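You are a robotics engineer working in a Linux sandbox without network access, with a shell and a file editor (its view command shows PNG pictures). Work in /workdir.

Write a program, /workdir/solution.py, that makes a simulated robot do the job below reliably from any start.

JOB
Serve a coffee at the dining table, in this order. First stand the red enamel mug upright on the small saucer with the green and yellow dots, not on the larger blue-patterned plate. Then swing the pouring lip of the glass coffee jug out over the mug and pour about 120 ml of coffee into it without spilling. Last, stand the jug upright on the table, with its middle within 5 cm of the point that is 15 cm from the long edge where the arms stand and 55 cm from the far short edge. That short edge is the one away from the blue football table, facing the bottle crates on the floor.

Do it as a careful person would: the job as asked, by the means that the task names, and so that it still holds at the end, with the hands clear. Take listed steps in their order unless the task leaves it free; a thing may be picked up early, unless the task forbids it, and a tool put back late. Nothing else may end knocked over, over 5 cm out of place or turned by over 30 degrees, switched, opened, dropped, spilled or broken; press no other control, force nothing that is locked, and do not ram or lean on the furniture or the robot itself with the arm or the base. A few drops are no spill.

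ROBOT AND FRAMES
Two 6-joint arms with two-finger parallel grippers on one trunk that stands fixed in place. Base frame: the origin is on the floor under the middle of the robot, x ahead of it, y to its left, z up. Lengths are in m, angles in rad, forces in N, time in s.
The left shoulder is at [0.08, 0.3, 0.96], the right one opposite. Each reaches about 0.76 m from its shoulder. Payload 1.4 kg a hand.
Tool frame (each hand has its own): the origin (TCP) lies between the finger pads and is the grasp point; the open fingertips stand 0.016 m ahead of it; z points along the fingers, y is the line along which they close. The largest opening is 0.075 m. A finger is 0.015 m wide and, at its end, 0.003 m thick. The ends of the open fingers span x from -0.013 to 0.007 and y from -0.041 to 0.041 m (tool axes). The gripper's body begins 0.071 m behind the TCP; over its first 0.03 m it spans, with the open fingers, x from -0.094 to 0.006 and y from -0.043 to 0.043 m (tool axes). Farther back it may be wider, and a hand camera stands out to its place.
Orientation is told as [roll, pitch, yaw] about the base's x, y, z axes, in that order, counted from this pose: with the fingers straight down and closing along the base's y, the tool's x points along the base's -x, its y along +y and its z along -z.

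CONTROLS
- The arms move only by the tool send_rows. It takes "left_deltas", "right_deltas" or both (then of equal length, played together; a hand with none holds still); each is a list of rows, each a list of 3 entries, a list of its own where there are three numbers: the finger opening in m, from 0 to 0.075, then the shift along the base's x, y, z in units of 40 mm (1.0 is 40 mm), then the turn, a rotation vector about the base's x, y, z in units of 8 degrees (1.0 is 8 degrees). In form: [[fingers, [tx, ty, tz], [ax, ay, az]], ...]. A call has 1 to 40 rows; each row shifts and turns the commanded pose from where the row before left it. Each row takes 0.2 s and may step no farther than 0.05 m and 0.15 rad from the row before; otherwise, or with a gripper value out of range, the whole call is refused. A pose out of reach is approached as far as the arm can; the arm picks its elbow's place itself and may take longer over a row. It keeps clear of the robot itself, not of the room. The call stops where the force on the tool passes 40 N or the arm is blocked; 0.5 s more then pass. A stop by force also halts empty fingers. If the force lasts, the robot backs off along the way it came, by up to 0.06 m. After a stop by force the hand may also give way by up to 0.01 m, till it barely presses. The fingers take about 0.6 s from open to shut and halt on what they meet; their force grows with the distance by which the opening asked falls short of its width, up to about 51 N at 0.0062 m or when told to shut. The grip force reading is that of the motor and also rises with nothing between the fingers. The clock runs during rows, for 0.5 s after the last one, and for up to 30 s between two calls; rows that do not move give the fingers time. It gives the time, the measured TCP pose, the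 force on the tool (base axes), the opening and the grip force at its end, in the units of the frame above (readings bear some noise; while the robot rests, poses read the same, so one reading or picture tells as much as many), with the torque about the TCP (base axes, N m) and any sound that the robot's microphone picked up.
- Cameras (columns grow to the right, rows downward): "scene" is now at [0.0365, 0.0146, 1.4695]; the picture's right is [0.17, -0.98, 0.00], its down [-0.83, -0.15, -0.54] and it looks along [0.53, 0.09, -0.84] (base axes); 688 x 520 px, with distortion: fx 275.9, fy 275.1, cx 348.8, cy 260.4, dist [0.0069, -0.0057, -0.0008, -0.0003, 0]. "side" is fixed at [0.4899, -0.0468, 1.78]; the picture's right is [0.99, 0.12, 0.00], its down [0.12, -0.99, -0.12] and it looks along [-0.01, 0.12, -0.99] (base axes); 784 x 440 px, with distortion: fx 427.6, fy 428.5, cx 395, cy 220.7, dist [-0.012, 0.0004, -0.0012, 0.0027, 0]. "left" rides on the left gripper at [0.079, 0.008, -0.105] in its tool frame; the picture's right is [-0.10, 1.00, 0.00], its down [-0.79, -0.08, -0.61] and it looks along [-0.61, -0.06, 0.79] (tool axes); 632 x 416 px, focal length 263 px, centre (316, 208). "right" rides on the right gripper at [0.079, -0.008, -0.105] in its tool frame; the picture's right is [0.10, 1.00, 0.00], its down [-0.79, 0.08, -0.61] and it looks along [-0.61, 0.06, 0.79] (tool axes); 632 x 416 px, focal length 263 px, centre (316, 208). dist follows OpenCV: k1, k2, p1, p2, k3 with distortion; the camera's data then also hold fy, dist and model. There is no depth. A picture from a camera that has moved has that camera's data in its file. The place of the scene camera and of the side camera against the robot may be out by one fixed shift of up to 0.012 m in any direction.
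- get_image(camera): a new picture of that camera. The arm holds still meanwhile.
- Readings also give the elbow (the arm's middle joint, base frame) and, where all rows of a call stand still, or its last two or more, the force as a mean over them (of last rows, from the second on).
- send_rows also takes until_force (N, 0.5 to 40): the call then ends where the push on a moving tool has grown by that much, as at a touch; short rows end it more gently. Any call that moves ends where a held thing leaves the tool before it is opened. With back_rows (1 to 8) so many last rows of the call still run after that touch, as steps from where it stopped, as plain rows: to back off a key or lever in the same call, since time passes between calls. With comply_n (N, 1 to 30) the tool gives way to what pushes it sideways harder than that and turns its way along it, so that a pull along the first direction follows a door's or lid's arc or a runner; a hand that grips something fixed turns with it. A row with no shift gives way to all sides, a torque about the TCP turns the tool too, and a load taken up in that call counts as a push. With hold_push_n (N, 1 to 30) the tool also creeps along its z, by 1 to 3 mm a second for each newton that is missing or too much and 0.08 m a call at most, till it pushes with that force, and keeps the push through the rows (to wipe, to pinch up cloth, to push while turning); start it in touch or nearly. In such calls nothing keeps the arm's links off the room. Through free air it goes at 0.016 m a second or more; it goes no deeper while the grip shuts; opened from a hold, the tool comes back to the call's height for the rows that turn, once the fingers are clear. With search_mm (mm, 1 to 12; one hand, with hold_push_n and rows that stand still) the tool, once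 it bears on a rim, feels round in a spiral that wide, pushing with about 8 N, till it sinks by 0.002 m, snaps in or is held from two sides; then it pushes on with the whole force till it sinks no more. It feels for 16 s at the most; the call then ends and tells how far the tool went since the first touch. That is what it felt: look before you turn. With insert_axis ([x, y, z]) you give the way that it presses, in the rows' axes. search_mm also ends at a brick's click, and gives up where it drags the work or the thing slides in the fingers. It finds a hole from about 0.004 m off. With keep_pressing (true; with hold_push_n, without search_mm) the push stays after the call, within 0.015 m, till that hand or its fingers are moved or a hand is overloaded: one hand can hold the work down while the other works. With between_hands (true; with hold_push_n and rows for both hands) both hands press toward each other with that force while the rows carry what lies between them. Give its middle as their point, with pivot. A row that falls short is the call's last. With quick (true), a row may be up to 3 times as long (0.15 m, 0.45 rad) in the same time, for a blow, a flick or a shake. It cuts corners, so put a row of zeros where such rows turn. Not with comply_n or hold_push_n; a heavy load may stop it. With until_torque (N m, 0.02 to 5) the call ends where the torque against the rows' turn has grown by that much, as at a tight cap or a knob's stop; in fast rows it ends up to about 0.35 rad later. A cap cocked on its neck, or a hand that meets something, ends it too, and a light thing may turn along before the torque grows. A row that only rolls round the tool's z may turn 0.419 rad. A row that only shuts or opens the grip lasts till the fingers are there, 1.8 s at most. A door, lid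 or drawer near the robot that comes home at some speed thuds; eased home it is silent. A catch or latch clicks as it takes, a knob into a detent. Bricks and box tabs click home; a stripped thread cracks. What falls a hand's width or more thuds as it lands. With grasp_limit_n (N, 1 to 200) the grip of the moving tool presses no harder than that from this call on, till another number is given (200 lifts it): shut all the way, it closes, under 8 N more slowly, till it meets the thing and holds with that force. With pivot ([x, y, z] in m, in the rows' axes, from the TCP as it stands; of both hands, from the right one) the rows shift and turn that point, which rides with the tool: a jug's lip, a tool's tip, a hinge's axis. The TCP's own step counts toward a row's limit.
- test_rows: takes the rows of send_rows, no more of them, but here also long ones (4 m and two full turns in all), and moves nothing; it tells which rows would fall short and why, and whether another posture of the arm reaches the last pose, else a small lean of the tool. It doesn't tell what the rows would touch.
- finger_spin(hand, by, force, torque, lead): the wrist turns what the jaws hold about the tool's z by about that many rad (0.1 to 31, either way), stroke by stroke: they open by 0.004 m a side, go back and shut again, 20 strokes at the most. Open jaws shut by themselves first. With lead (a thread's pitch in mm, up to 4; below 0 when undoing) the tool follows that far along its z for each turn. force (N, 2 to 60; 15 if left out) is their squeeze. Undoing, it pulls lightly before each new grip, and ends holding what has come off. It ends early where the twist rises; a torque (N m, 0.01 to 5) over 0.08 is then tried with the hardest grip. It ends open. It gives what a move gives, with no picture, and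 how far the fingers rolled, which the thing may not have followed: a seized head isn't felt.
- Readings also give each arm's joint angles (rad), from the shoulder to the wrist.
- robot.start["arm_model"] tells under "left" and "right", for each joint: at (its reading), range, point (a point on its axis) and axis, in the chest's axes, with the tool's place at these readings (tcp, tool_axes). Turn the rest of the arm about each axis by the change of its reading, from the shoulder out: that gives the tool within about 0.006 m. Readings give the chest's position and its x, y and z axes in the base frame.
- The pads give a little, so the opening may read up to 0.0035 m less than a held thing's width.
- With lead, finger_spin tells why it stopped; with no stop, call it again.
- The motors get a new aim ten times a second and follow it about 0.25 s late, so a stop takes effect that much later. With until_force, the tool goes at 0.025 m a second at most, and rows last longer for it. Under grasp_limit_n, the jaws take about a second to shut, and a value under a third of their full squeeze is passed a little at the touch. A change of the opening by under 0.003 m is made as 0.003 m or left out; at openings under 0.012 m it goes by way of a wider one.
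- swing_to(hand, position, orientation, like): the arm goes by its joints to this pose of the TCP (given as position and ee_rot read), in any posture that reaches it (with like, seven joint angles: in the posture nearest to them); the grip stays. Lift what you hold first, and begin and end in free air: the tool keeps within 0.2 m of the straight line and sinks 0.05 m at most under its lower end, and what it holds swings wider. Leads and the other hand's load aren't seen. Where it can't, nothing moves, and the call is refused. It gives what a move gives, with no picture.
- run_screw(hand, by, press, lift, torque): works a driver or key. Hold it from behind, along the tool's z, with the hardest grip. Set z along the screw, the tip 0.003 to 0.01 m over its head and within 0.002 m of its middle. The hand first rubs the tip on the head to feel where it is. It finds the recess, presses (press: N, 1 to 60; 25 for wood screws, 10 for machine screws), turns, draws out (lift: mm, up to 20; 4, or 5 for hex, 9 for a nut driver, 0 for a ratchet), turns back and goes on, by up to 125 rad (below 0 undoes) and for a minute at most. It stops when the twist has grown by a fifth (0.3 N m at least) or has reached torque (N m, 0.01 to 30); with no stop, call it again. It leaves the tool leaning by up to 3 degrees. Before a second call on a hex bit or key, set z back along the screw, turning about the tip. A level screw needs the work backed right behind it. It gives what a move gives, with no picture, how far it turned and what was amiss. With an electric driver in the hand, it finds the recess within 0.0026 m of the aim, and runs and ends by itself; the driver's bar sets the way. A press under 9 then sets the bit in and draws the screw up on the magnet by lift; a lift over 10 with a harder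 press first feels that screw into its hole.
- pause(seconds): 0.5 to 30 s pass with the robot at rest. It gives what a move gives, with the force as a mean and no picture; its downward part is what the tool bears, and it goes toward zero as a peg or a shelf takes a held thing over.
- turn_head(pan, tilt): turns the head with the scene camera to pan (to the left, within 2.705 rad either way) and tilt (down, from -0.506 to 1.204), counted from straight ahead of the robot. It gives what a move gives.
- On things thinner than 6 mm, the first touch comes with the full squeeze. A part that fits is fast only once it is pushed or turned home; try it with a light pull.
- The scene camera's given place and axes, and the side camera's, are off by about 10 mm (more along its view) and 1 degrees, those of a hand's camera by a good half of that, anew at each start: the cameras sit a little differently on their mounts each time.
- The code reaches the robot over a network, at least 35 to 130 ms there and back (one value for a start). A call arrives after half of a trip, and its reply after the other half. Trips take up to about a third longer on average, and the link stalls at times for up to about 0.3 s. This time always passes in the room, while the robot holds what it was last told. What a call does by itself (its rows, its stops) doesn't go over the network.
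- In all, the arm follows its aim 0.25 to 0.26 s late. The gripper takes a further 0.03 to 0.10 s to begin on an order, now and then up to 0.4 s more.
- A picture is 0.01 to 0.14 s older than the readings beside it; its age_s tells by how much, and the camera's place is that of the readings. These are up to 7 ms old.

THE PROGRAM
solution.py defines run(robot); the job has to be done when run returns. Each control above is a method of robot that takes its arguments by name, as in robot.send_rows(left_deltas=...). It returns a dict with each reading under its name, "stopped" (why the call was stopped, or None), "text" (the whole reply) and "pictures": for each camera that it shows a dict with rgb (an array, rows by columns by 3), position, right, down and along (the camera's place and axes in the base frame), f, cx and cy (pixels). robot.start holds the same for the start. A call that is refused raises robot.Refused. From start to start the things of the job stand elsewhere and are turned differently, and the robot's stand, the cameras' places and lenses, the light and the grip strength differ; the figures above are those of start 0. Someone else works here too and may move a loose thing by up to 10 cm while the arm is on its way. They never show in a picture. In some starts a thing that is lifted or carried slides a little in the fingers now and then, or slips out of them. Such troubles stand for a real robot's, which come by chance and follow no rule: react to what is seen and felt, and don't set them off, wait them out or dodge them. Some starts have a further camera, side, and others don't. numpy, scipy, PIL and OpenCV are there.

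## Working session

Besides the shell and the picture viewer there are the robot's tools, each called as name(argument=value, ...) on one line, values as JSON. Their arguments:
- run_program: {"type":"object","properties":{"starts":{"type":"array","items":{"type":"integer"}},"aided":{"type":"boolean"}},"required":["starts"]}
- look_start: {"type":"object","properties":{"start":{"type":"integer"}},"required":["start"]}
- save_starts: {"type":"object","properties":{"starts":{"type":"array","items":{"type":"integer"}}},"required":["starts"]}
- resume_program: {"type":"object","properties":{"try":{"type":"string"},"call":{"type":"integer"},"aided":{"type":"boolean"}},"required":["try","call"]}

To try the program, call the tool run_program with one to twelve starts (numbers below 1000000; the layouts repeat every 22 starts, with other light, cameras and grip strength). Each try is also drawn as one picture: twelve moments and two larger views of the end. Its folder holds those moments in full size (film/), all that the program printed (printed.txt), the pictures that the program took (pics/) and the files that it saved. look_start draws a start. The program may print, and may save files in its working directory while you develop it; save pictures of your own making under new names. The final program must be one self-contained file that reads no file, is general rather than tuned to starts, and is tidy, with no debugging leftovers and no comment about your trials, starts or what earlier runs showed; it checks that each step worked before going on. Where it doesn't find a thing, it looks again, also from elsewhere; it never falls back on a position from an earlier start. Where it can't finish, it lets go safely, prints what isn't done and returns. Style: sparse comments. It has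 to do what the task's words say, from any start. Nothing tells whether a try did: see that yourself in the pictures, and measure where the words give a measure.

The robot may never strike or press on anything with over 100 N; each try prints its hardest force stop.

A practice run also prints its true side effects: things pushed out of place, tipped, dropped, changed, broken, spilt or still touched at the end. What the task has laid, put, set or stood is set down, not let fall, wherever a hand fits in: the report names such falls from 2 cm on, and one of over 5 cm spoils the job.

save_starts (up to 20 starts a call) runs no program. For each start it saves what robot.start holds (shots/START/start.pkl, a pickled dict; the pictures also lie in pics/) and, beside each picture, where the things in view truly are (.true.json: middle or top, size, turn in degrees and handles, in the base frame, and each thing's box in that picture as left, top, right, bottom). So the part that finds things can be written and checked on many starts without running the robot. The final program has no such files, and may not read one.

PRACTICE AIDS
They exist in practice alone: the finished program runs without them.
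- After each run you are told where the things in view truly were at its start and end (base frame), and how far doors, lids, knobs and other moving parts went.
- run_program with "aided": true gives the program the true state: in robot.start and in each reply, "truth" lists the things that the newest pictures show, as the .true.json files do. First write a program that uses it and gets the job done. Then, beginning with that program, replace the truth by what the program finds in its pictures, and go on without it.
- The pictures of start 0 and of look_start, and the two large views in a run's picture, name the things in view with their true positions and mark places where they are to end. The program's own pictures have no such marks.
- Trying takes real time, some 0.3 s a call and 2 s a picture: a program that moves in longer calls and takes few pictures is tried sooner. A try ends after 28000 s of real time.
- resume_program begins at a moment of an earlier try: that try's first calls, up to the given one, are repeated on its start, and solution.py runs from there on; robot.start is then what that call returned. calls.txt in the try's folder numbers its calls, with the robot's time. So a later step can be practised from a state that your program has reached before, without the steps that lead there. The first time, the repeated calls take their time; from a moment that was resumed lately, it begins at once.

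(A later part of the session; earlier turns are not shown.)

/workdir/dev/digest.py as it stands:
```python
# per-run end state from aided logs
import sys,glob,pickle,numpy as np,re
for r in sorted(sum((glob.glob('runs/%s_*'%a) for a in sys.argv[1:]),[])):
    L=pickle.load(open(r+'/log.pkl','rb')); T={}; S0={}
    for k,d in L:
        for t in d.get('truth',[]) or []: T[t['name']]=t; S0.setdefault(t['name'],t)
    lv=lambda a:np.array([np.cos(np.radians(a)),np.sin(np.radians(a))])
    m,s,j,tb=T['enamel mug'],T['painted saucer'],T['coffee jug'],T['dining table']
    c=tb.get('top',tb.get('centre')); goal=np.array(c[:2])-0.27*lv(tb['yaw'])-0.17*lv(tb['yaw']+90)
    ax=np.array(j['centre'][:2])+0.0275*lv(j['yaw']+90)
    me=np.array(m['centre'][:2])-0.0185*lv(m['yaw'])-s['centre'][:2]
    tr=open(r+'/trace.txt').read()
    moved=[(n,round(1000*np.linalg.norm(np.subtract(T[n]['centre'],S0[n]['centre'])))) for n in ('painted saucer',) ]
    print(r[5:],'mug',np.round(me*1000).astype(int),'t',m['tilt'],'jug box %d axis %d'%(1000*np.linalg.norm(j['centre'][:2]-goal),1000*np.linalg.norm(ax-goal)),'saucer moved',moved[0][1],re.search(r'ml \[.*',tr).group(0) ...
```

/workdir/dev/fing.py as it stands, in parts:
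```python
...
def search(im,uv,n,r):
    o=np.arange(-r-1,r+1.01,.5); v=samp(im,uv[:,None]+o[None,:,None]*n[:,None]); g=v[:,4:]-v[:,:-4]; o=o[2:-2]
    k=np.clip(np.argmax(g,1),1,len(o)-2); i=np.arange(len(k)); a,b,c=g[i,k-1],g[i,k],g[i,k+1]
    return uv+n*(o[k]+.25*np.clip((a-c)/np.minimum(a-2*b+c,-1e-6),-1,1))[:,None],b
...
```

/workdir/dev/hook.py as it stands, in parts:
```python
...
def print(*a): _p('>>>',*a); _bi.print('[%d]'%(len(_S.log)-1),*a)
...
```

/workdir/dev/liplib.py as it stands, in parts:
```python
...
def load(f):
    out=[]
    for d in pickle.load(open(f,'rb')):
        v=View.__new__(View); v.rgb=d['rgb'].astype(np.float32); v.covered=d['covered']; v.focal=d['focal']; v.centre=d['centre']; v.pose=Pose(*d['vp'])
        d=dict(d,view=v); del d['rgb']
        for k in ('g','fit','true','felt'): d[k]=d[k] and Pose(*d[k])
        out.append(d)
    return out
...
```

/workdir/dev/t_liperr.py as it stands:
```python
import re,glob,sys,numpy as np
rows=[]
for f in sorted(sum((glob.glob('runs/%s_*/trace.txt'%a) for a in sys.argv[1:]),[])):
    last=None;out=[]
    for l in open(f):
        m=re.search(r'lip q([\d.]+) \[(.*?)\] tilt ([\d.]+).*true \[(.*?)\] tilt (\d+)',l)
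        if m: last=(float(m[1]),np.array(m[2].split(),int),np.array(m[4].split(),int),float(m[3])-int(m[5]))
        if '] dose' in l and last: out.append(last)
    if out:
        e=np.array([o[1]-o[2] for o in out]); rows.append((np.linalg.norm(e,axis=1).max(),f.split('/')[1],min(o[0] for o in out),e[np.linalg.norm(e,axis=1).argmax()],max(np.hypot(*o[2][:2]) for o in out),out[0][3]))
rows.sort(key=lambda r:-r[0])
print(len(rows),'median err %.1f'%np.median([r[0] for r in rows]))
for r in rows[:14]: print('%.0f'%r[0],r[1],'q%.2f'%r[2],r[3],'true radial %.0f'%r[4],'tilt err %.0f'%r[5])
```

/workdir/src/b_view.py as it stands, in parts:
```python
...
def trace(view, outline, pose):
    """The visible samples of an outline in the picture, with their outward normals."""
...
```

run_program(starts=[145,146,147,148,149,150,151,152,153,154,155,156], aided=true)

```text
start 145: the program ran to its end; ended at 183 s after 94 calls; force stops 0; side effects: none; picture: runs/075_start145/film.png
truly, at the start (base frame, m): enamel mug middle [0.509, 0.337, 0.799], turned 127.0 degrees; painted saucer middle [0.53, -0.01, 0.772], turned -85.0 degrees; coffee jug middle [0.525, -0.331, 0.812], turned 30.0 degrees; dining table top [0.85, -0.2, 0.76], turned 0.0 degrees; four-six domino middle [0.573, -0.575, 0.765], turned 146.0 degrees; blue-rimmed glass middle [0.675, 0.42, 0.818], turned 10.0 degrees; six-six domino middle [0.652, -0.564, 0.765], turned -169.0 degrees; blank-one domino middle [0.578, -0.656, 0.765], turned -111.0 degrees; blank-two domino middle [0.735, -0.568, 0.765], turned 143.0 degrees; one-three domino middle [0.66, -0.648, 0.765], turned 95.0 degrees
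truly, at the end (base frame, m): enamel mug middle [0.512, -0.018, 0.807], turned 173.0 degrees; painted saucer middle [0.53, -0.01, 0.772], turned -85.0 degrees; coffee jug middle [0.584, -0.382, 0.812], turned 8.0 degrees; dining table top [0.85, -0.2, 0.76], turned 0.0 degrees; four-six domino middle [0.573, -0.575, 0.765], turned 146.0 degrees
[55] the right arm stopped: stopped in row 15 (right hand): the held thing left the tool; the commanded pose is now the measured one
[94] END cpu 32 ml [0, 54] 119

start 146: the program ran to its end; ended at 182 s after 91 calls; force stops 0; side effects: none; picture: runs/075_start146/film.png
truly, at the start (base frame, m): enamel mug middle [0.662, 0.3, 0.799], turned -28.0 degrees; painted saucer middle [0.54, 0.077, 0.772], turned -91.0 degrees; coffee jug middle [0.672, -0.138, 0.812], turned -86.0 degrees; dining table top [0.9, 0.05, 0.76], turned 0.0 degrees; four-six domino middle [0.623, -0.325, 0.765], turned 146.0 degrees; blank-one domino middle [0.628, -0.406, 0.765], turned -111.0 degrees; one-two domino middle [0.636, -0.486, 0.765], turned 72.0 degrees; six-six domino middle [0.702, -0.314, 0.765], turned -169.0 degrees; one-three domino middle [0.71, -0.398, 0.765], turned 95.0 degrees; two-six domino middle [0.625, -0.568, 0.765], turned 58.0 degrees; two-five domino middle [0.713, -0.483, 0.765], turned 116.0 degrees; blank-two domino middle [0.785, -0.318, 0.765], turned 143.0 degrees; three-four domino middle [0.786, -0.4, 0.765], turned 100.0 degrees; two-two domino middle [0.716, -0.577, 0.765], turned -17.0 degrees; blank-three domino middle [0.785, -0.477, 0.765], turned 155.0 degrees
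truly, at the end (base frame, m): enamel mug middle [0.551, 0.069, 0.807], turned -11.0 degrees; painted saucer middle [0.54, 0.077, 0.772], turned -91.0 degrees; coffee jug middle [0.649, -0.125, 0.812], turned 24.0 degrees; dining table top [0.9, 0.05, 0.76], turned 0.0 degrees
[91] END cpu 33 ml [0, 80] 121

start 147: the program ran to its end; ended at 193 s after 98 calls; force stops 0; side effects: none; picture: runs/075_start147/film.png
truly, at the start (base frame, m): enamel mug middle [0.561, 0.198, 0.799], turned 27.0 degrees; painted saucer middle [0.552, 0.021, 0.772], turned -105.0 degrees; coffee jug middle [0.617, -0.304, 0.812], turned -105.0 degrees; dining table top [0.9, -0.15, 0.76], turned 0.0 degrees; four-six domino middle [0.623, -0.525, 0.765], turned 146.0 degrees; blue-rimmed glass middle [0.725, 0.47, 0.818], turned 10.0 degrees; six-six domino middle [0.702, -0.514, 0.765], turned -169.0 degrees; blank-one domino middle [0.628, -0.606, 0.765], turned -111.0 degrees; green chilli sauce bottle middle [0.784, 0.18, 0.837], turned -90.0 degrees; one-three domino middle [0.71, -0.598, 0.765], turned 95.0 degrees
truly, at the end (base frame, m): enamel mug middle [0.562, 0.015, 0.807], turned 5.0 degrees; painted saucer middle [0.552, 0.021, 0.772], turned -105.0 degrees; coffee jug middle [0.615, -0.34, 0.812], turned -1.0 degrees; dining table top [0.9, -0.15, 0.76], turned 0.0 degrees
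[98] END cpu 32 ml [0, 64] 122

start 148: the program ran to its end; ended at 232 s after 120 calls; force stops 0; side effects: none; picture: runs/075_start148/film.png
truly, at the start (base frame, m): enamel mug middle [0.551, 0.201, 0.799], turned 127.0 degrees; painted saucer middle [0.559, -0.03, 0.772], turned 180.0 degrees; coffee jug middle [0.592, -0.32, 0.812], turned -177.0 degrees; dining table top [0.9, -0.15, 0.76], turned 0.0 degrees; four-six domino middle [0.623, -0.525, 0.765], turned 146.0 degrees; blue-rimmed glass middle [0.725, 0.47, 0.818], turned 10.0 degrees; six-six domino middle [0.702, -0.514, 0.765], turned -169.0 degrees; blank-one domino middle [0.628, -0.606, 0.765], turned -111.0 degrees; one-three domino middle [0.71, -0.598, 0.765], turned 95.0 degrees
truly, at the end (base frame, m): enamel mug middle [0.533, -0.034, 0.807], turned 168.0 degrees; painted saucer middle [0.559, -0.03, 0.772], turned 180.0 degrees; coffee jug middle [0.621, -0.323, 0.812], turned -69.0 degrees; dining table top [0.9, -0.15, 0.76], turned 0.0 degrees
[120] END cpu 41 ml [0, 88] 123

start 149: the program ran to its end; ended at 390 s after 194 calls; force stops 0; side effects: coffee maker jug tipped; spilled 300 ml or g; something was spilt; picture: runs/075_start149/film.png
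truly, at the start (base frame, m): enamel mug middle [0.6, 0.158, 0.799], turned -132.0 degrees; painted saucer middle [0.527, -0.032, 0.772], turned -119.0 degrees; coffee jug middle [0.501, -0.272, 0.812], turned 103.0 degrees; dining table top [0.85, -0.2, 0.76], turned 0.0 degrees; blue-rimmed glass middle [0.675, 0.42, 0.818], turned 10.0 degrees; four-six domino middle [0.573, -0.575, 0.765], turned 146.0 degrees; six-six domino middle [0.652, -0.564, 0.765], turned -169.0 degrees; green chilli sauce bottle middle [0.747, 0.13, 0.837], turned -90.0 degrees; palm basket middle [0.747, -0.1, 0.796], turned 0.0 degrees; tostada middle [0.747, -0.1, 0.783], turned 180.0 degrees; tostada middle [0.747, -0.1, 0.779], turned 0.0 degrees; tostada middle [0.747, -0.1, 0.775], turned 36.0 degrees; tostada middle [0.747, -0.1, 0.771], turned -144.0 degrees; blank-one domino middle [0.578, -0.656, 0.765], turned -111.0 degrees; blank-two domino middle [0.735, -0.568, 0.765], turned 143.0 degrees
truly, at the end (base frame, m): enamel mug middle [0.505, -0.035, 0.807], turned -174.0 degrees; painted saucer middle [0.527, -0.032, 0.772], turned -119.0 degrees; coffee jug middle [0.346, -0.678, 0.047], turned 41.0 degrees; dining table top [0.85, -0.2, 0.76], turned 0.0 degrees; four-six domino middle [0.553, -0.593, 0.765], turned 172.0 degrees
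[18] the mug is not where it was expected
[60] the right arm stopped: stopped in row 18 (right hand): the held thing left the tool; the commanded pose is now the measured one
[105] the jug is not where it was expected
[116] the jug is not to be seen on the table
[127] the jug is not to be seen on the table
[138] the jug is not to be seen on the table
[149] the jug is not to be seen on the table
[160] the jug is not to be seen on the table
[170] the jug is not to be seen on the table
[184] the jug is not to be seen on the table
[194] the jug is not to be seen on the table
[194] Not done: the coffee is not poured
[194] Not done: the jug is not in its place
[194] END cpu 144 ml [] 0

start 150: the program ran to its end; ended at 189 s after 98 calls; force stops 0; side effects: none; picture: runs/075_start150/film.png
truly, at the start (base frame, m): enamel mug middle [0.639, 0.245, 0.799], turned -7.0 degrees; painted saucer middle [0.532, -0.026, 0.772], turned -122.0 degrees; coffee jug middle [0.517, -0.297, 0.812], turned -99.0 degrees; four-six domino middle [0.573, -0.525, 0.765], turned 146.0 degrees; blue-rimmed glass middle [0.675, 0.47, 0.818], turned 10.0 degrees; six-six domino middle [0.652, -0.514, 0.765], turned -169.0 degrees; blank-one domino middle [0.578, -0.606, 0.765], turned -111.0 degrees; one-three domino middle [0.66, -0.598, 0.765], turned 95.0 degrees; green chilli sauce bottle middle [0.791, 0.18, 0.837], turned -90.0 degrees; blank-two domino middle [0.735, -0.518, 0.765], turned 143.0 degrees; one-two domino middle [0.586, -0.686, 0.765], turned 72.0 degrees
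truly, at the end (base frame, m): enamel mug middle [0.545, -0.029, 0.807], turned -2.0 degrees; painted saucer middle [0.532, -0.026, 0.772], turned -122.0 degrees; coffee jug middle [0.592, -0.317, 0.812], turned 23.0 degrees; four-six domino middle [0.573, -0.525, 0.765], turned 146.0 degrees; blank-one domino middle [0.578, -0.606, 0.765], turned -111.0 degrees
[98] END cpu 35 ml [0, 74] 125

start 151: the program ran to its end; ended at 249 s after 128 calls; force stops 0; side effects: none; picture: runs/075_start151/film.png
truly, at the start (base frame, m): enamel mug middle [0.585, 0.147, 0.799], turned -97.0 degrees; painted saucer middle [0.459, -0.161, 0.772], turned -123.0 degrees; coffee jug middle [0.57, -0.466, 0.812], turned -3.0 degrees; dining table top [0.8, -0.35, 0.76], turned 0.0 degrees; blue-rimmed glass middle [0.625, 0.27, 0.818], turned 10.0 degrees; palm basket middle [0.8, -0.195, 0.796], turned 0.0 degrees; tostada middle [0.8, -0.195, 0.783], turned -180.0 degrees; tostada middle [0.8, -0.195, 0.779], turned 0.0 degrees
truly, at the end (base frame, m): enamel mug middle [0.432, -0.162, 0.807], turned -176.0 degrees; painted saucer middle [0.459, -0.161, 0.772], turned -123.0 degrees; coffee jug middle [0.512, -0.527, 0.812], turned -30.0 degrees; dining table top [0.8, -0.35, 0.76], turned 0.0 degrees
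[37] the left arm fell short with its load
[128] END cpu 42 ml [0, 49] 121

start 152: the program ran to its end; ended at 235 s after 125 calls; force stops 0; side effects: none; picture: runs/075_start152/film.png
truly, at the start (base frame, m): enamel mug middle [0.522, -0.006, 0.799], turned -1.0 degrees; painted saucer middle [0.486, -0.161, 0.772], turned 69.0 degrees; coffee jug middle [0.467, -0.447, 0.812], turned 173.0 degrees; dining table top [0.8, -0.2, 0.76], turned 0.0 degrees; blue-rimmed glass middle [0.625, 0.42, 0.818], turned 10.0 degrees; four-six domino middle [0.523, -0.575, 0.765], turned 146.0 degrees; six-six domino middle [0.602, -0.564, 0.765], turned -169.0 degrees; blank-one domino middle [0.528, -0.656, 0.765], turned -111.0 degrees; blank-two domino middle [0.685, -0.568, 0.765], turned 143.0 degrees; citronella candle middle [0.8, 0.25, 0.802], turned 0.0 degrees; palm basket middle [0.8, -0.239, 0.796], turned 0.0 degrees; tostada middle [0.8, -0.239, 0.783], turned -180.0 degrees; tostada middle [0.8, -0.239, 0.779], turned 0.0 degrees; tostada middle [0.8, -0.239, 0.775], turned 36.0 degrees; tostada middle [0.8, -0.239, 0.771], turned -144.0 degrees; one-three domino middle [0.61, -0.648, 0.765], turned 95.0 degrees
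truly, at the end (base frame, m): enamel mug middle [0.498, -0.152, 0.807], turned -7.0 degrees; painted saucer middle [0.486, -0.161, 0.772], turned 69.0 degrees; coffee jug middle [0.52, -0.383, 0.812], turned 0.0 degrees; dining table top [0.8, -0.2, 0.76], turned 0.0 degrees; four-six domino middle [0.523, -0.575, 0.765], turned 146.0 degrees; blank-one domino middle [0.528, -0.656, 0.765], turned -111.0 degrees
[125] END cpu 46 ml [0, 76] 116

start 153: the program ran to its end; ended at 197 s after 102 calls; force stops 0; side effects: none; picture: runs/075_start153/film.png
truly, at the start (base frame, m): enamel mug middle [0.607, 0.286, 0.799], turned -71.0 degrees; painted saucer middle [0.546, 0.055, 0.772], turned -82.0 degrees; coffee jug middle [0.594, -0.184, 0.812], turned -28.0 degrees; dining table top [0.9, -0.05, 0.76], turned 0.0 degrees; four-six domino middle [0.623, -0.425, 0.765], turned 146.0 degrees; blank-one domino middle [0.628, -0.506, 0.765], turned -111.0 degrees; six-six domino middle [0.702, -0.414, 0.765], turned -169.0 degrees; one-three domino middle [0.71, -0.498, 0.765], turned 95.0 degrees; one-two domino middle [0.636, -0.586, 0.765], turned 72.0 degrees; green chilli sauce bottle middle [0.808, 0.28, 0.837], turned -90.0 degrees; blank-two domino middle [0.785, -0.418, 0.765], turned 143.0 degrees; blue-rimmed glass middle [0.725, 0.57, 0.818], turned 10.0 degrees; two-five domino middle [0.713, -0.583, 0.765], turned 116.0 degrees; two-six domino middle [0.625, -0.668, 0.765], turned 58.0 degrees
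truly, at the end (base frame, m): enamel mug middle [0.56, 0.046, 0.807], turned -8.0 degrees; painted saucer middle [0.546, 0.055, 0.772], turned -82.0 degrees; coffee jug middle [0.646, -0.218, 0.812], turned 27.0 degrees; dining table top [0.9, -0.05, 0.76], turned 0.0 degrees
[102] END cpu 32 ml [0, 106] 119

start 154: the program ran to its end; ended at 156 s after 77 calls; force stops 0; side effects: none; picture: runs/075_start154/film.png
truly, at the start (base frame, m): enamel mug middle [0.479, 0.267, 0.799], turned -42.0 degrees; painted saucer middle [0.509, 0.034, 0.772], turned -30.0 degrees; coffee jug middle [0.663, -0.167, 0.812], turned -56.0 degrees; dining table top [0.813, 0.177, 0.76], turned 45.0 degrees; green chilli sauce bottle middle [0.558, 0.388, 0.837], turned -45.0 degrees; citronella candle middle [0.495, 0.495, 0.802], turned 45.0 degrees; blue-rimmed glass middle [0.251, 0.491, 0.818], turned 55.0 degrees; palm basket middle [0.721, 0.226, 0.796], turned 45.0 degrees; tostada middle [0.721, 0.225, 0.783], turned -135.0 degrees; tostada middle [0.72, 0.225, 0.779], turned 45.0 degrees; tostada middle [0.721, 0.225, 0.775], turned 81.0 degrees; tostada middle [0.72, 0.226, 0.771], turned -99.0 degrees
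truly, at the end (base frame, m): enamel mug middle [0.518, 0.038, 0.807], turned 39.0 degrees; painted saucer middle [0.509, 0.034, 0.772], turned -30.0 degrees; coffee jug middle [0.728, -0.147, 0.812], turned -29.0 degrees; dining table top [0.813, 0.177, 0.76], turned 45.0 degrees; blue-rimmed glass middle [0.251, 0.491, 0.818], turned 55.0 degrees; citronella candle middle [0.495, 0.495, 0.802], turned 45.0 degrees; green chilli sauce bottle middle [0.558, 0.388, 0.837], turned -45.0 degrees; blue-rimmed glass middle [0.499, 0.739, 0.818], turned -136.0 degrees
[77] END cpu 29 ml [0, 69] 124

start 155: the program ran to its end; ended at 223 s after 121 calls; force stops 0; side effects: none; picture: runs/075_start155/film.png
truly, at the start (base frame, m): enamel mug middle [0.534, 0.272, 0.799], turned 64.0 degrees; painted saucer middle [0.551, 0.085, 0.772], turned -96.0 degrees; coffee jug middle [0.558, -0.121, 0.812], turned -1.0 degrees; dining table top [0.9, -0.05, 0.76], turned 0.0 degrees; four-six domino middle [0.623, -0.425, 0.765], turned 146.0 degrees; blank-one domino middle [0.628, -0.506, 0.765], turned -111.0 degrees; six-six domino middle [0.702, -0.414, 0.765], turned -169.0 degrees; one-three domino middle [0.71, -0.498, 0.765], turned 95.0 degrees; one-two domino middle [0.636, -0.586, 0.765], turned 72.0 degrees; green chilli sauce bottle middle [0.781, 0.28, 0.837], turned -90.0 degrees; blank-two domino middle [0.785, -0.418, 0.765], turned 143.0 degrees; blue-rimmed glass middle [0.725, 0.57, 0.818], turned 10.0 degrees; two-five domino middle [0.713, -0.583, 0.765], turned 116.0 degrees; two-six domino middle [0.625, -0.668, 0.765], turned 58.0 degrees
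truly, at the end (base frame, m): enamel mug middle [0.564, 0.077, 0.807], turned 0.0 degrees; painted saucer middle [0.551, 0.085, 0.772], turned -96.0 degrees; coffee jug middle [0.602, -0.219, 0.812], turned -78.0 degrees; dining table top [0.9, -0.05, 0.76], turned 0.0 degrees
[121] END cpu 41 ml [0, 66] 117

start 156: the program ran to its end; ended at 251 s after 125 calls; force stops 0; side effects: none; picture: runs/075_start156/film.png
truly, at the start (base frame, m): enamel mug middle [0.516, 0.253, 0.799], turned -177.0 degrees; painted saucer middle [0.576, -0.089, 0.772], turned -133.0 degrees; coffee jug middle [0.666, -0.274, 0.812], turned -89.0 degrees; dining table top [0.85, -0.15, 0.76], turned 0.0 degrees; four-six domino middle [0.573, -0.525, 0.765], turned 146.0 degrees; blue-rimmed glass middle [0.675, 0.47, 0.818], turned 10.0 degrees; six-six domino middle [0.652, -0.514, 0.765], turned -169.0 degrees; blank-one domino middle [0.578, -0.606, 0.765], turned -111.0 degrees; one-three domino middle [0.66, -0.598, 0.765], turned 95.0 degrees; blank-two domino middle [0.735, -0.518, 0.765], turned 143.0 degrees; one-two domino middle [0.586, -0.686, 0.765], turned 72.0 degrees
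truly, at the end (base frame, m): enamel mug middle [0.558, -0.097, 0.807], turned -178.0 degrees; painted saucer middle [0.576, -0.089, 0.772], turned -133.0 degrees; coffee jug middle [0.585, -0.326, 0.812], turned 16.0 degrees; dining table top [0.85, -0.15, 0.76], turned 0.0 degrees; four-six domino middle [0.573, -0.525, 0.765], turned 146.0 degrees; blank-one domino middle [0.578, -0.606, 0.765], turned -111.0 degrees
[59] the jug is not where it was expected
[64] the jug is not where it was expected
[125] END cpu 49 ml [0, 69] 128
```

```bash
cd /workdir; head -c 7000 runs/075_start149/trace.txt; echo; ls runs/075_start149 | head -20
```

```text
[5 4s] mount left q0.93
[10 9s] mount right q0.92
[12 11s] table (0.841 -0.191 0.760 y0 t0) q0.46
[13 11s] survey mug(0.600 0.176 0.760 y-135 t0) saucer(0.513 -0.027 0.760 y0 t0) jug(0.467 -0.274 0.760 y-165 t0) goal [ 0.572 -0.363] depth 46.2
[13 11s] shift mug left cost 0.2 dip 50 head 33 -> (0.513 -0.027 0.768 y-165 t0) True
[15 18s]   see mug q0.75 [ 9 -2 -5] y2 t2.0
[18 23s]   see FAIL mug q0.09
[18 23s] >>> the mug is not where it was expected
[21 29s] survey mug(0.676 0.178 0.760 y-129 t0) saucer(0.511 -0.027 0.760 y0 t0) jug(0.466 -0.273 0.760 y-165 t0) goal [ 0.572 -0.363] depth 48.6
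[21 29s] shift mug left cost 0.4 dip 42 head -11 -> (0.511 -0.027 0.768 y-174 t0) True
[23 37s]   see mug q0.69 [  7  -7 -10] y2 t2.2
[26 41s]   see mug q0.52 [ 1 -1  2] y0 t2.1
[29 44s]   see mug q0.46 [ 0 -1  1] y0 t1.6
[31 46s]   see mug q0.47 [ 2 -1  1] y0 t1.5
[33 48s]   see mug q0.53 [-3  3  1] y2 t0.2
[33 48s] took mug left w 0.0081 off [0 7 1] [-1. -0. -2.] offset [ 8 -7 -5]
[34 54s] carried left w 0.0064 err [ 1  3 -7] [0. 0. 1.] gap 21 F [0.3, 0.4, -3.5]
[36 59s]   see mug q0.67 [ 6 -2 19] y0 t6.3
[36 59s]   see saucer q0.75 [17 -1 27] y0 t4.1 [-1 -4 25]
[40 63s]   see mug q0.72 [ 0  2 -1] y0 t3.1
[40 63s]   see saucer q0.77 [0 0 0] y0 t4.2 [0 1 5]
[47 78s] survey mug(0.519 -0.028 0.768 y-174 t0) saucer(0.516 -0.026 0.760 y-174 t0) jug(0.466 -0.273 0.760 y-165 t0) goal [ 0.572 -0.363] depth 48.6
[47 78s] plan right cost 2.5 az 60 dip 7
[47 78s] shift jug right cost 5.1 dip 56 head 35 -> (0.585 -0.193 0.760 y110 t0) True
[49 87s]   see jug q0.59 [ 17 -10   5] y0 t3.4
[49 87s] rocked -2
[52 91s]   see jug q0.63 [-3 -2  0] y0 t3.4
[55 94s]   see jug q0.67 [ 0  4 -2] y0 t3.5
[57 95s]   see jug q0.67 [-2  1  0] y0 t3.3
[59 97s]   see jug q0.62 [ 0 -4  1] y4 t3.1
[59 97s] took jug right w 0.0055 off [ 1 -1 -1] [-1.  1. -3.] offset [ 12 -11   4]
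[60 103s] !! [('stopp', 'stopped in row 18 (right hand): the held thing left the tool; the commanded pose is now the measured one')]
[60 103s] >>> the right arm stopped: stopped in row 18 (right hand): the held thing left the tool; the commanded pose is now the measured one
[64 110s] survey mug(0.518 -0.028 0.768 y-174 t0) saucer(0.516 -0.026 0.760 y-174 t0) jug(0.527 -0.253 0.760 y159 t0) goal [ 0.572 -0.363] depth 49.1
[64 110s] plan right cost 2.6 az 60 dip 7
[64 110s] shift jug right cost 2.9 dip 48 head 84 -> (0.648 -0.372 0.760 y90 t0) True
[66 118s]   see jug q0.60 [ 16 -10   2] y2 t3.2
[70 123s]   see jug q0.53 [0 1 0] y0 t3.5
[73 126s]   see jug q0.53 [-1  2  1] y1 t3.6
[77 130s]   see jug q0.59 [-1  0 -1] y-1 t3.5
[79 132s]   see jug q0.61 [ 0 -2  1] y-7 t3.7
[79 132s] took jug right w 0.007 off [-2  2  2] [0. 1. 8.] offset [14 -9  4]
[82 143s] carried right w 0.038 err [ 2  1 -8] [-0.  1. -0.] gap 9 F [6.9, -0.2, 0.2]
[84 147s] survey mug(0.518 -0.028 0.768 y-174 t0) saucer(0.516 -0.026 0.760 y-174 t0) jug(0.660 -0.366 0.760 y93 t0) goal [ 0.572 -0.363] depth 48.4
[84 147s] plan right cost 2.6 az 60 dip 7
[86 156s]   see jug q0.58 [  3 -11  11] y-1 t4.0
[86 156s] rocked 2
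[89 160s]   see jug q0.61 [0 1 0] y0 t3.8
[92 163s]   see jug q0.52 [-1  0  0] y0 t2.9
[94 164s]   see jug q0.49 [ 1  0 -2] y0 t3.7
[96 166s]   see jug q0.48 [-1 -4  2] y2 t2.8
[96 166s] took jug right w 0.0151 off [ 3  2 -3] [ 2. -3. -1.] offset [  2 -15  11]
[97 174s] carried right w 0.0136 err [ 2  0 28] [ 6. -5.  0.] gap 31 F [-1.4, -2.7, -3.1]
[100 183s]   see mug q0.59 [ -7  -4 -15] y0 t3.2
[100 183s]   ml 0.0
[100 183s]   see saucer q0.39 [ 7 15 18] y0 t1.2 [-14 -19 -33]
[100 183s]   see FAIL jug q0.16
[105 207s] carried right w 0.0455 err [ 9  4 25] [-4. -6.  1.] gap 27 F [3.2, 0.1, 1.0]
[105 207s] >>> the jug is not where it was expected
[116 233s] >>> the jug is not to be seen on the table
[127 255s] >>> the jug is not to be seen on the table
[138 276s] >>> the jug is not to be seen on the table
[149 299s] >>> the jug is not to be seen on the table
[160 323s] >>> the jug is not to be seen on the table
[170 341s] >>> the jug is not to be seen on the table
[184 373s] >>> the jug is not to be seen on the table
[194 390s] >>> the jug is not to be seen on the table
[194 390s] >>> Not done: the coffee is not poured
[194 390s] >>> Not done: the jug is not in its place
[194 390s] >>> END cpu 144 ml [] 0

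calls.txt
film
film.png
log.pkl
pics
printed.txt
solution.py
trace.txt
```

View /workdir/runs/075_start149/film.png

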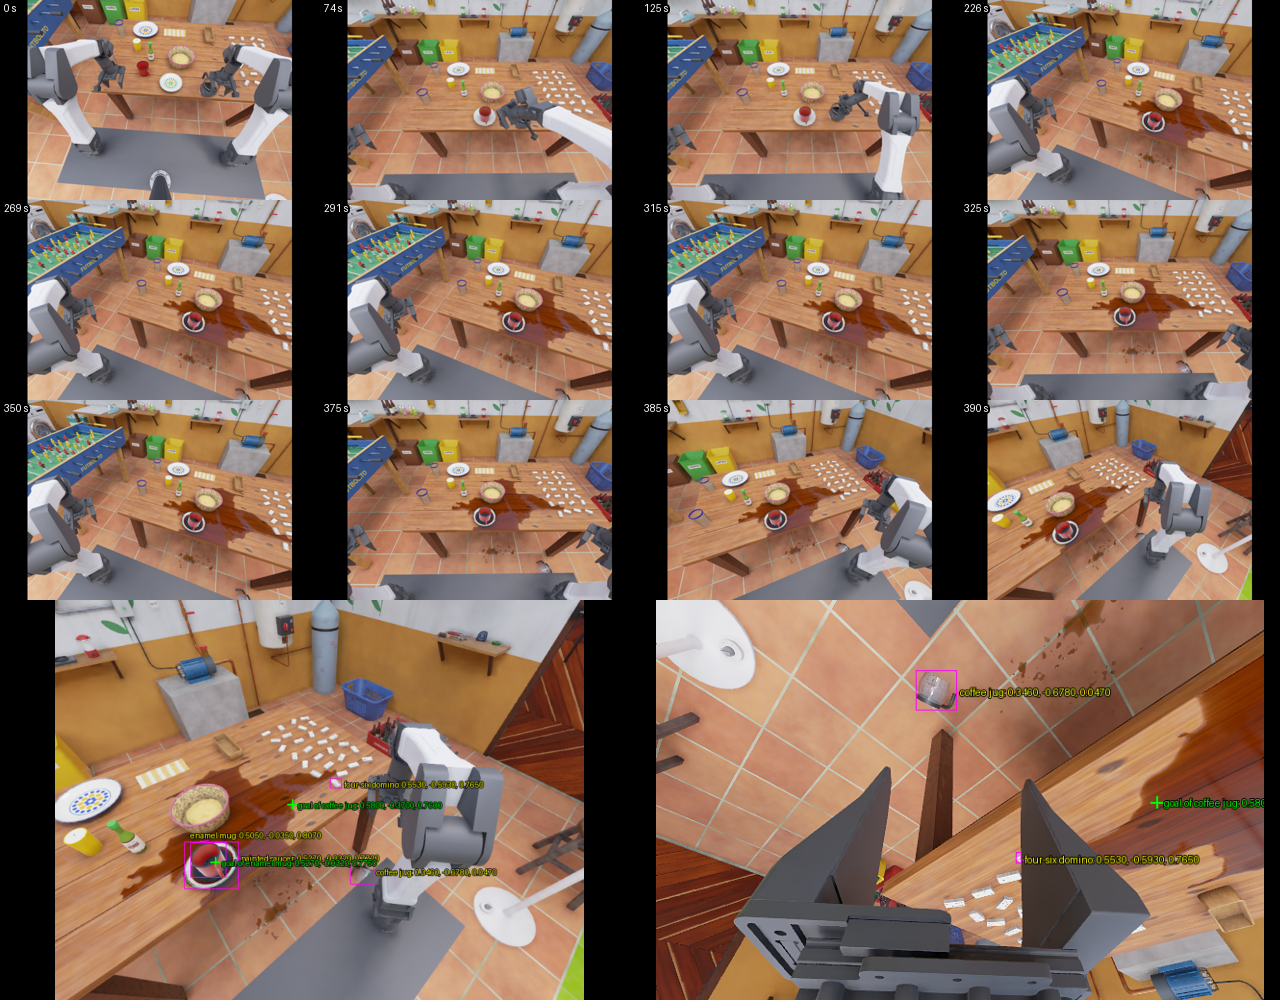

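```bash
cd /workdir && python3 - <<'E'
import pickle,numpy as np
L=pickle.load(open('runs/075_start149/log.pkl','rb'))
for i in range(92,108):
    k,d=L[i]
    j=[t for t in d.get('truth',[]) or [] if t['name']=='coffee jug']
    print(i,k,d.get('time'),list(d.get('args',{}).keys()),[len(v) if isinstance(v,list) else v for v in d.get('args',{}).values()],d.get('right_width'),d.get('right_gripper_force'),d.get('right_position'),d.get('right_contact_force'),[(t['centre'],t['yaw'],t['tilt']) for t in j],{x:d[x] for x in d if 'sound' in x})
print(L[97][1]['text'])
E
cat dev/show.py | head -30; sed -n 90,110p runs/075_start149/calls.txt
```

```text
92 pic None ['camera'] ['right'] None None None None [([0.669, -0.4, 0.812], 2.0, 0)] {}
93 send_rows 164.2 ['right_deltas'] [3] 0.0307 0.0 [0.6825, -0.4475, 0.8636] [-4.9, 1.6, 3.0] [([0.669, -0.4, 0.812], 2.0, 0)] {}
94 pic None ['camera'] ['right'] None None None None [([0.669, -0.4, 0.812], 2.0, 0)] {}
95 send_rows 166.3 ['right_deltas'] [4] 0.0151 50.9 [0.6838, -0.446, 0.8629] [-4.0, 1.3, 3.0] [([0.67, -0.402, 0.813], 4.0, 0)] {}
96 pic None ['camera'] ['right'] None None None None [([0.67, -0.402, 0.813], 4.0, 0)] {}
97 send_rows 174.4 ['right_deltas'] [34] 0.0136 50.6 [0.4772, -0.155, 1.0388] [-1.4, -2.7, -3.1] [([0.483, -0.137, 0.955], -49.0, 77)] {}
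98 send_rows 179.9 ['left_deltas'] [24] 0.0136 51.0 [0.4773, -0.1547, 1.039] [-2.0, -2.5, -3.7] [([0.483, -0.137, 0.955], -49.0, 77)] {}
99 send_rows 183.3 ['right_deltas'] [14] 0.0136 50.8 [0.4827, -0.1514, 1.0438] [0.2, -1.3, -4.5] [([0.463, -0.174, 0.968], -44.0, 114)] {}
100 pic None ['camera'] ['left'] None None None None [([0.463, -0.174, 0.968], -44.0, 114)] {}
101 send_rows 189.5 ['right_deltas'] [16] 0.0136 50.4 [0.4778, -0.1511, 1.0531] [0.0, 0.5, 0.0] [([0.486, -0.129, 0.97], -49.0, 75)] {}
102 send_rows 194.9 ['left_deltas'] [24] 0.0136 51.1 [0.4778, -0.1513, 1.0527] [-0.4, -1.4, 0.4] [([0.486, -0.13, 0.97], -49.0, 75)] {}
103 send_rows 203.4 ['right_deltas'] [39] 0.0136 50.8 [0.6892, -0.4466, 0.9243] [-3.3, 2.2, 10.0] [([0.69, -0.459, 0.842], -15.0, 95)] {}
104 send_rows 204.9 ['right_deltas'] [4] 0.0452 0.2 [0.6885, -0.4464, 0.9177] [-1.7, 0.7, 4.9] [([0.693, -0.457, 0.84], -13.0, 101)] {}
105 send_rows 207.1 ['right_deltas'] [8] 0.0455 0.0 [0.6062, -0.4666, 0.8997] [3.2, 0.1, 1.0] [([0.627, -0.482, 0.832], -8.0, 101)] {}
106 send_rows 212.8 ['right_deltas'] [25] 0.0751 0.1 [0.2129, -0.4695, 0.9674] [2.9, -1.9, 0.9] [([0.346, -0.678, 0.047], 41.0, 78)] {}
107 pic None ['camera'] ['scene'] None None None None [([0.346, -0.678, 0.047], 41.0, 78)] {}
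time: 174.4
left_position: [0.2119, 0.4702, 0.9692]
left_ee_rot: [-0.005, -0.106, 0.845]
left_contact_force: [0.3, 0.8, 1.4]
left_ft_torque: [-0.04, 0.0, -0.03]
left_width: 0.0751
left_gripper_force: 0.1
left_joint angles: [-0.845, -0.098, 0.0, 1.948, 1.185, 1.566, 0.0]
left_elbow: [0.056, 0.2961, 1.2231]
right_position: [0.4772, -0.155, 1.0388]
right_ee_rot: [-1.66, -0.394, 1.567]
right_contact_force: [-1.4, -2.7, -3.1]
right_ft_torque: [-0.12, -0.05, 0.07]
right_width: 0.0136
right_gripper_force: 50.6
right_joint angles: [0.651, 0.194, 0.0, 2.438, -1.168, 2.257, -1.243]
right_elbow: [0.1159, -0.2571, 1.2189]
right joints allow a turn about the tool's z of: [3.142, -0.698]
chest position: [0.0002, -0.0, 0.9601]
chest axes: [[1.0, 0.0, -0.0001], [0.0, 1.0, 0.0], [0.0001, 0.0, 1.0]]
head pan, tilt: [0.0, 0.852]
import sys,pickle; import numpy as np
from PIL import Image, ImageDraw
out=[]
for a in sys.argv[1:]:
    if a.startswith('runs'): L=pickle.load(open(a+'/log.pkl','rb')); name=a[5:]
    else:
        cam,P=list(L[int(a)][1]['pictures'].items())[0]
        im=Image.fromarray(np.uint8(P['rgb'])); out.append((im.rotate(180) if cam in('left','right') else im,name+' '+a))
cols=1 if len(out)==1 else 2 if len(out) in(2,4) else 3 if len(out)<10 else 4
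w=int(min(695,1500/cols)); h=max(int(im.height*w/im.width) for im,_ in out)
M=Image.new('RGB',(w*cols,h*((len(out)+cols-1)//cols)))
for i,(im,t) in enumerate(out):
    im=im.resize((w,int(im.height*w/im.width)),Image.BICUBIC); ImageDraw.Draw(im).text((3,3),t,fill=(255,255,0)); M.paste(im,(w*(i%cols),h*(i//cols)))
M.save('v/a.png')
90 161.6 s send_rows
91 162.6 s send_rows
92 162.7 s get_image
93 164.2 s send_rows
94 164.3 s get_image
95 166.3 s send_rows
96 166.3 s get_image
97 174.4 s send_rows
98 179.9 s send_rows
99 183.3 s send_rows
100 183.4 s get_image
101 189.5 s send_rows
102 194.9 s send_rows
103 203.4 s send_rows
104 204.9 s send_rows
105 207.1 s send_rows
106 212.8 s send_rows
107 212.8 s get_image
108 219.2 s turn_head
109 219.3 s get_image
110 226.0 s get_image
```

```bash
cd /workdir && python3 dev/show.py runs/075_start149 94 96 100 && ls -la v/a.png
```

```text
-rw-r--r-- 1 agent agent 716138 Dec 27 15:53 v/a.png
```

View /workdir/v/a.png

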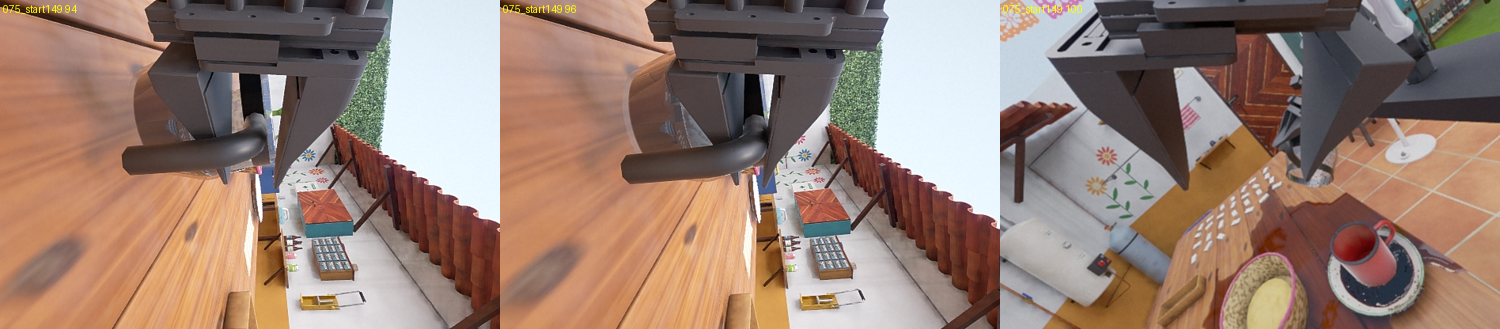

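```bash
cd /workdir && cat > dev/t_slips.py <<'E'
import glob,re,sys,os
n=0
for r in sorted(glob.glob('runs/0[5-9]*_start*')):
    if not os.path.exists(r+'/trace.txt'): continue
    T=open(r+'/trace.txt').read().split('\n')
    for i,l in enumerate(T):
        m=re.search(r'took jug (\w+) w (0\.01\d*) (.*)',l)
        if m and float(m.group(2))>0.012:
            n+=1; w=float(m.group(2)); ws=[]
            for k in T[i+1:]:
                if 'survey' in k or 'took' in k: break
                x=re.search(r'(carried \w+|dose).* w (0\.\d+)',k)
                if x and float(x.group(2))<0.035: ws.append((x.group(1)[:4],float(x.group(2))))
                if '>>>' in k and 'END' not in k: ws.append((k.split('>>>')[1][:45],0))
            if any(abs(b-w)>0.0009 for a,b in ws): print(r[5:],m.group(1),w,m.group(3).split('offset')[0],ws)
print(n)
E
python3 dev/t_slips.py | cut -c1-260
```

```text
050_start13 right 0.0156 off [1 5 1] [ 0.  0. -2.] [('carr', 0.0186), ('dose', 0.0186), ('dose', 0.0186), ('dose', 0.0186), ('carr', 0.0153)]
050_start20 right 0.0147 off [ 8 -1  0] [1. 1. 0.] [('carr', 0.0147), ('carr', 0.0145), (' the lip does not come over the mug', 0), (' the jug is not to be seen standing on the ta', 0), (' the jug is not to be seen standing on the ta', 0), (' the jug is not to
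055_start32 right 0.0148 off [4 5 0] [-1.  1. -1.]  [('carr', 0.0252), (' the load has slipped in the right hand', 0)]
055_start32 right 0.0148 off [4 9 0] [-0.  1. -3.]  [('carr', 0.0252), (' the load has slipped in the right hand', 0)]
055_start36 right 0.0148 off [6 2 1] [-1.  1.  0.]  [('carr', 0.0213), (' the load has slipped in the right hand', 0)]
055_start39 right 0.015 off [5 1 0] [ 1. -0. -1.]  [('carr', 0.0267), (' the load has slipped in the right hand', 0)]
055_start39 right 0.0155 off [4 2 0] [ 0. -1. -1.]  [('carr', 0.0145), ('dose', 0.0145), ('dose', 0.0143), ('dose', 0.0143)]
055_start40 right 0.0147 off [4 0 0] [-0. -1. -1.]  [('carr', 0.0234), (' the load has slipped in the right hand', 0)]
055_start40 right 0.0154 off [1 5 1] [-1. -1. -2.]  [('carr', 0.0221), (' the load has slipped in the right hand', 0)]
060_start36 right 0.0148 off [5 3 0] [-1.  0.  0.]  [(' the jug cannot be carried with this grip', 0)]
060_start36 right 0.0151 off [ 6  2 -2] [-1. -1. -1.]  [(' the jug cannot be carried with this grip', 0)]
060_start39 right 0.015 off [ 0  3 -1] [ 0. -3. -1.]  [('carr', 0.0147), ('dose', 0.0147), ('dose', 0.0147), (' the right arm fell short with its load', 0)]
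060_start40 right 0.0146 off [4 1 1] [-1. -1. -0.]  [('carr', 0.0234), (' the load has slipped in the right hand', 0)]
061_start41 right 0.015 off [3 1 0] [ 1. -0. -2.]  [('carr', 0.0185), ('dose', 0.0185), ('dose', 0.0185)]
061_start43 right 0.0151 off [3 2 0] [ 0. -1. -3.]  [(' the jug cannot be carried with this grip', 0)]
061_start43 right 0.0151 off [3 2 0] [ 0. -0. -3.]  [(' the jug cannot be carried with this grip', 0)]
061_start47 right 0.0151 off [-1  3  0] [-1. -4. -1.]  [('carr', 0.026), (' the load has slipped in the right hand', 0)]
062_start45 right 0.0154 off [4 3 0] [ 0.  1. -0.]  [('carr', 0.026), (' the load has slipped in the right hand', 0)]
064_start53 left 0.015 off [ 2 -4  1] [-0. -1.  2.]  [('carr', 0.0241), (' the load has slipped in the left hand', 0)]
064_start59 right 0.0153 off [2 3 0] [ 0. -1. -1.]  [('carr', 0.0197), (' the load has slipped in the right hand', 0)]
065_start67 right 0.0152 off [ 5  2 -1] [-1. -0. -1.]  [('carr', 0.015), ('dose', 0.015), ('dose', 0.015), (' the right arm fell short with its load', 0)]
065_start67 right 0.0154 off [4 4 0] [-1.  0. -2.]  [('carr', 0.0152), ('dose', 0.0152), (' the right arm fell short with its load', 0)]
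065_start67 right 0.0154 off [1 4 0] [-1. -2. -2.]  [(' the jug cannot be carried with this grip', 0)]
065_start72 right 0.0155 off [ 1  3 -1] [-1. -3. -1.]  [('carr', 0.0144), ('dose', 0.0144), ('dose', 0.0144)]
067_start76 right 0.0154 off [ 2  4 -2] [-2. -2. -0.]  [('carr', 0.0256), (' the load has slipped in the right hand', 0)]
067_start81 right 0.0148 off [2 3 1] [-1. -2. -0.]  [('carr', 0.0148), (' the lip is not where the arm should have it', 0)]
069_start89 right 0.0152 off [0 6 2] [-2. -0. -1.]  [('carr', 0.0145), (' the lip is not where the arm should have it', 0)]
069_start89 right 0.0155 off [-1  6  1] [-1. -1. -3.]  [('carr', 0.0218), (' the load has slipped in the right hand', 0)]
069_start89 right 0.0152 off [5 4 0] [-0.  1. -1.]  [('carr', 0.0274), (' the right arm fell short with its load', 0), (' the load has slipped in the right hand', 0)]
069_start90 right 0.015 off [1 4 0] [-0. -2. -1.]  [('carr', 0.015), (' the jug is not where it was expected', 0), (' the saucer is not to be seen on the table', 0), (' the saucer is not to be seen on the table', 0), (' the saucer is not to be seen on the tabl
069_start92 left 0.0146 off [ 1 -2  2] [ 0. -2.  1.]  [('carr', 0.022), (' the load has slipped in the left hand', 0)]
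069_start92 left 0.0148 off [ 0 -3  2] [ 1. -2.  1.]  [(' the left arm fell short with its load', 0)]
070_start76 right 0.0154 off [ 2  4 -2] [-2. -2. -0.]  [('carr', 0.0256), (' the load has slipped in the right hand', 0)]
071_start109 right 0.0151 off [ 4  3 -1] [ 0. -0.  0.]  [(' the right arm fell short with its load', 0)]
071_start109 right 0.0151 off [5 3 0] [-0. -1.  1.]  [(' the right arm fell short with its load', 0)]
071_start111 right 0.0155 off [2 7 0] [-1. -1. -1.]  [(' the jug cannot be carried with this grip', 0)]
071_start112 right 0.0155 off [1 3 0] [ 1. -3. -1.]  [(' the jug cannot be carried with this grip', 0)]
071_start112 right 0.0149 off [ 1  3 -1] [ 1. -2. -1.]  [(' the jug cannot be carried with this grip', 0)]
071_start112 right 0.0155 off [2 3 0] [ 1. -2. -1.]  [(' the jug cannot be carried with this grip', 0)]
071_start112 right 0.0152 off [ 1  3 -3] [-1. -5. -0.]  [(' the jug cannot be carried with this grip', 0)]
071_start112 right 0.0152 off [2 3 0] [ 1. -2. -1.]  [(' the jug cannot be carried with this grip', 0)]
071_start112 right 0.0152 off [ 0  4 -2] [-1. -4. -1.]  [(' the jug cannot be carried with this grip', 0)]
072_start109 right 0.0149 off [ 3  3 -2] [-2. -2. -1.]  [(' the right arm fell short with its load', 0)]
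072_start116 right 0.016 off [1 3 0] [-1. -2. -1.]  [('carr', 0.0148), ('dose', 0.0144), ('dose', 0.0144)]
073_start130 right 0.015 off [ 4  1 -1] [ 0. -1. -2.]  [('carr', 0.0257), (' the load has slipped in the right hand', 0)]
075_start147 right 0.0155 off [-1  4  0] [ 1. -3. -1.]  [('carr', 0.0142), ('dose', 0.0142), ('dose', 0.0142)]
075_start149 right 0.0151 off [ 3  2 -3] [ 2. -3. -1.]  [('carr', 0.0136), (' the jug is not where it was expected', 0), (' the jug is not to be seen on the table', 0), (' the jug is not to be seen on the table', 0), (' the jug is not to be seen on the table',
075_start151 right 0.0151 off [0 1 0] [-1. -2. -2.]  [('carr', 0.0151), ('dose', 0.0141), ('dose', 0.0139)]
186
```

```bash
cd /workdir && sed -n '/^\[4[0-9] .*survey/,/^\[8[0-9] /p' runs/075_start156/trace.txt | cut -c1-200; python3 dev/digest.py 075; python3 dev/t_liperr.py 075 | tail -15
```

```text
075_start145 mug [  0 -10] t 0 jug box 12 axis 15 saucer moved 0 ml [0, 54] 119
075_start146 mug [-7 -4] t 0 jug box 19 axis 21 saucer moved 0 ml [0, 80] 121
075_start147 mug [-8 -8] t 0 jug box 25 axis 16 saucer moved 0 ml [0, 64] 122
075_start148 mug [-8 -8] t 0 jug box 9 axis 18 saucer moved 0 ml [0, 88] 123
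075_start149 mug [-4 -1] t 0 jug box 386 axis 382 saucer moved 0 ml [] 0
075_start150 mug [-5 -2] t 0 jug box 12 axis 28 saucer moved 0 ml [0, 74] 125
075_start151 mug [-9  0] t 0 jug box 19 axis 17 saucer moved 0 ml [0, 49] 121
075_start152 mug [-6 11] t 0 jug box 16 axis 17 saucer moved 0 ml [0, 76] 116
075_start153 mug [-4 -6] t 0 jug box 16 axis 26 saucer moved 0 ml [0, 106] 119
075_start154 mug [-5 -8] t 0 jug box 19 axis 11 saucer moved 0 ml [0, 69] 124
075_start155 mug [-6 -8] t 0 jug box 28 axis 6 saucer moved 0 ml [0, 66] 117
075_start156 mug [ 0 -7] t 0 jug box 7 axis 20 saucer moved 0 ml [0, 69] 128
11 median err 5.5
11 075_start148 q0.59 [8 2 7] true radial 16 tilt err -4
9 075_start146 q0.55 [-4 -5 -6] true radial 8 tilt err -2
9 075_start151 q0.59 [ 0 -7 -5] true radial 9 tilt err -3
8 075_start152 q0.56 [-5 -6 -3] true radial 11 tilt err -2
6 075_start154 q0.50 [ 3 -5 -2] true radial 7 tilt err -1
5 075_start147 q0.62 [-2  1  5] true radial 8 tilt err -3
5 075_start145 q0.61 [ 3 -4 -1] true radial 12 tilt err -1
5 075_start156 q0.63 [ 3 -3 -2] true radial 9 tilt err -2
5 075_start153 q0.62 [-4 -2 -1] true radial 8 tilt err -5
4 075_start155 q0.51 [ 1 -4  0] true radial 8 tilt err -2
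3 075_start150 q0.65 [-1 -3  1] true radial 6 tilt err -2
```

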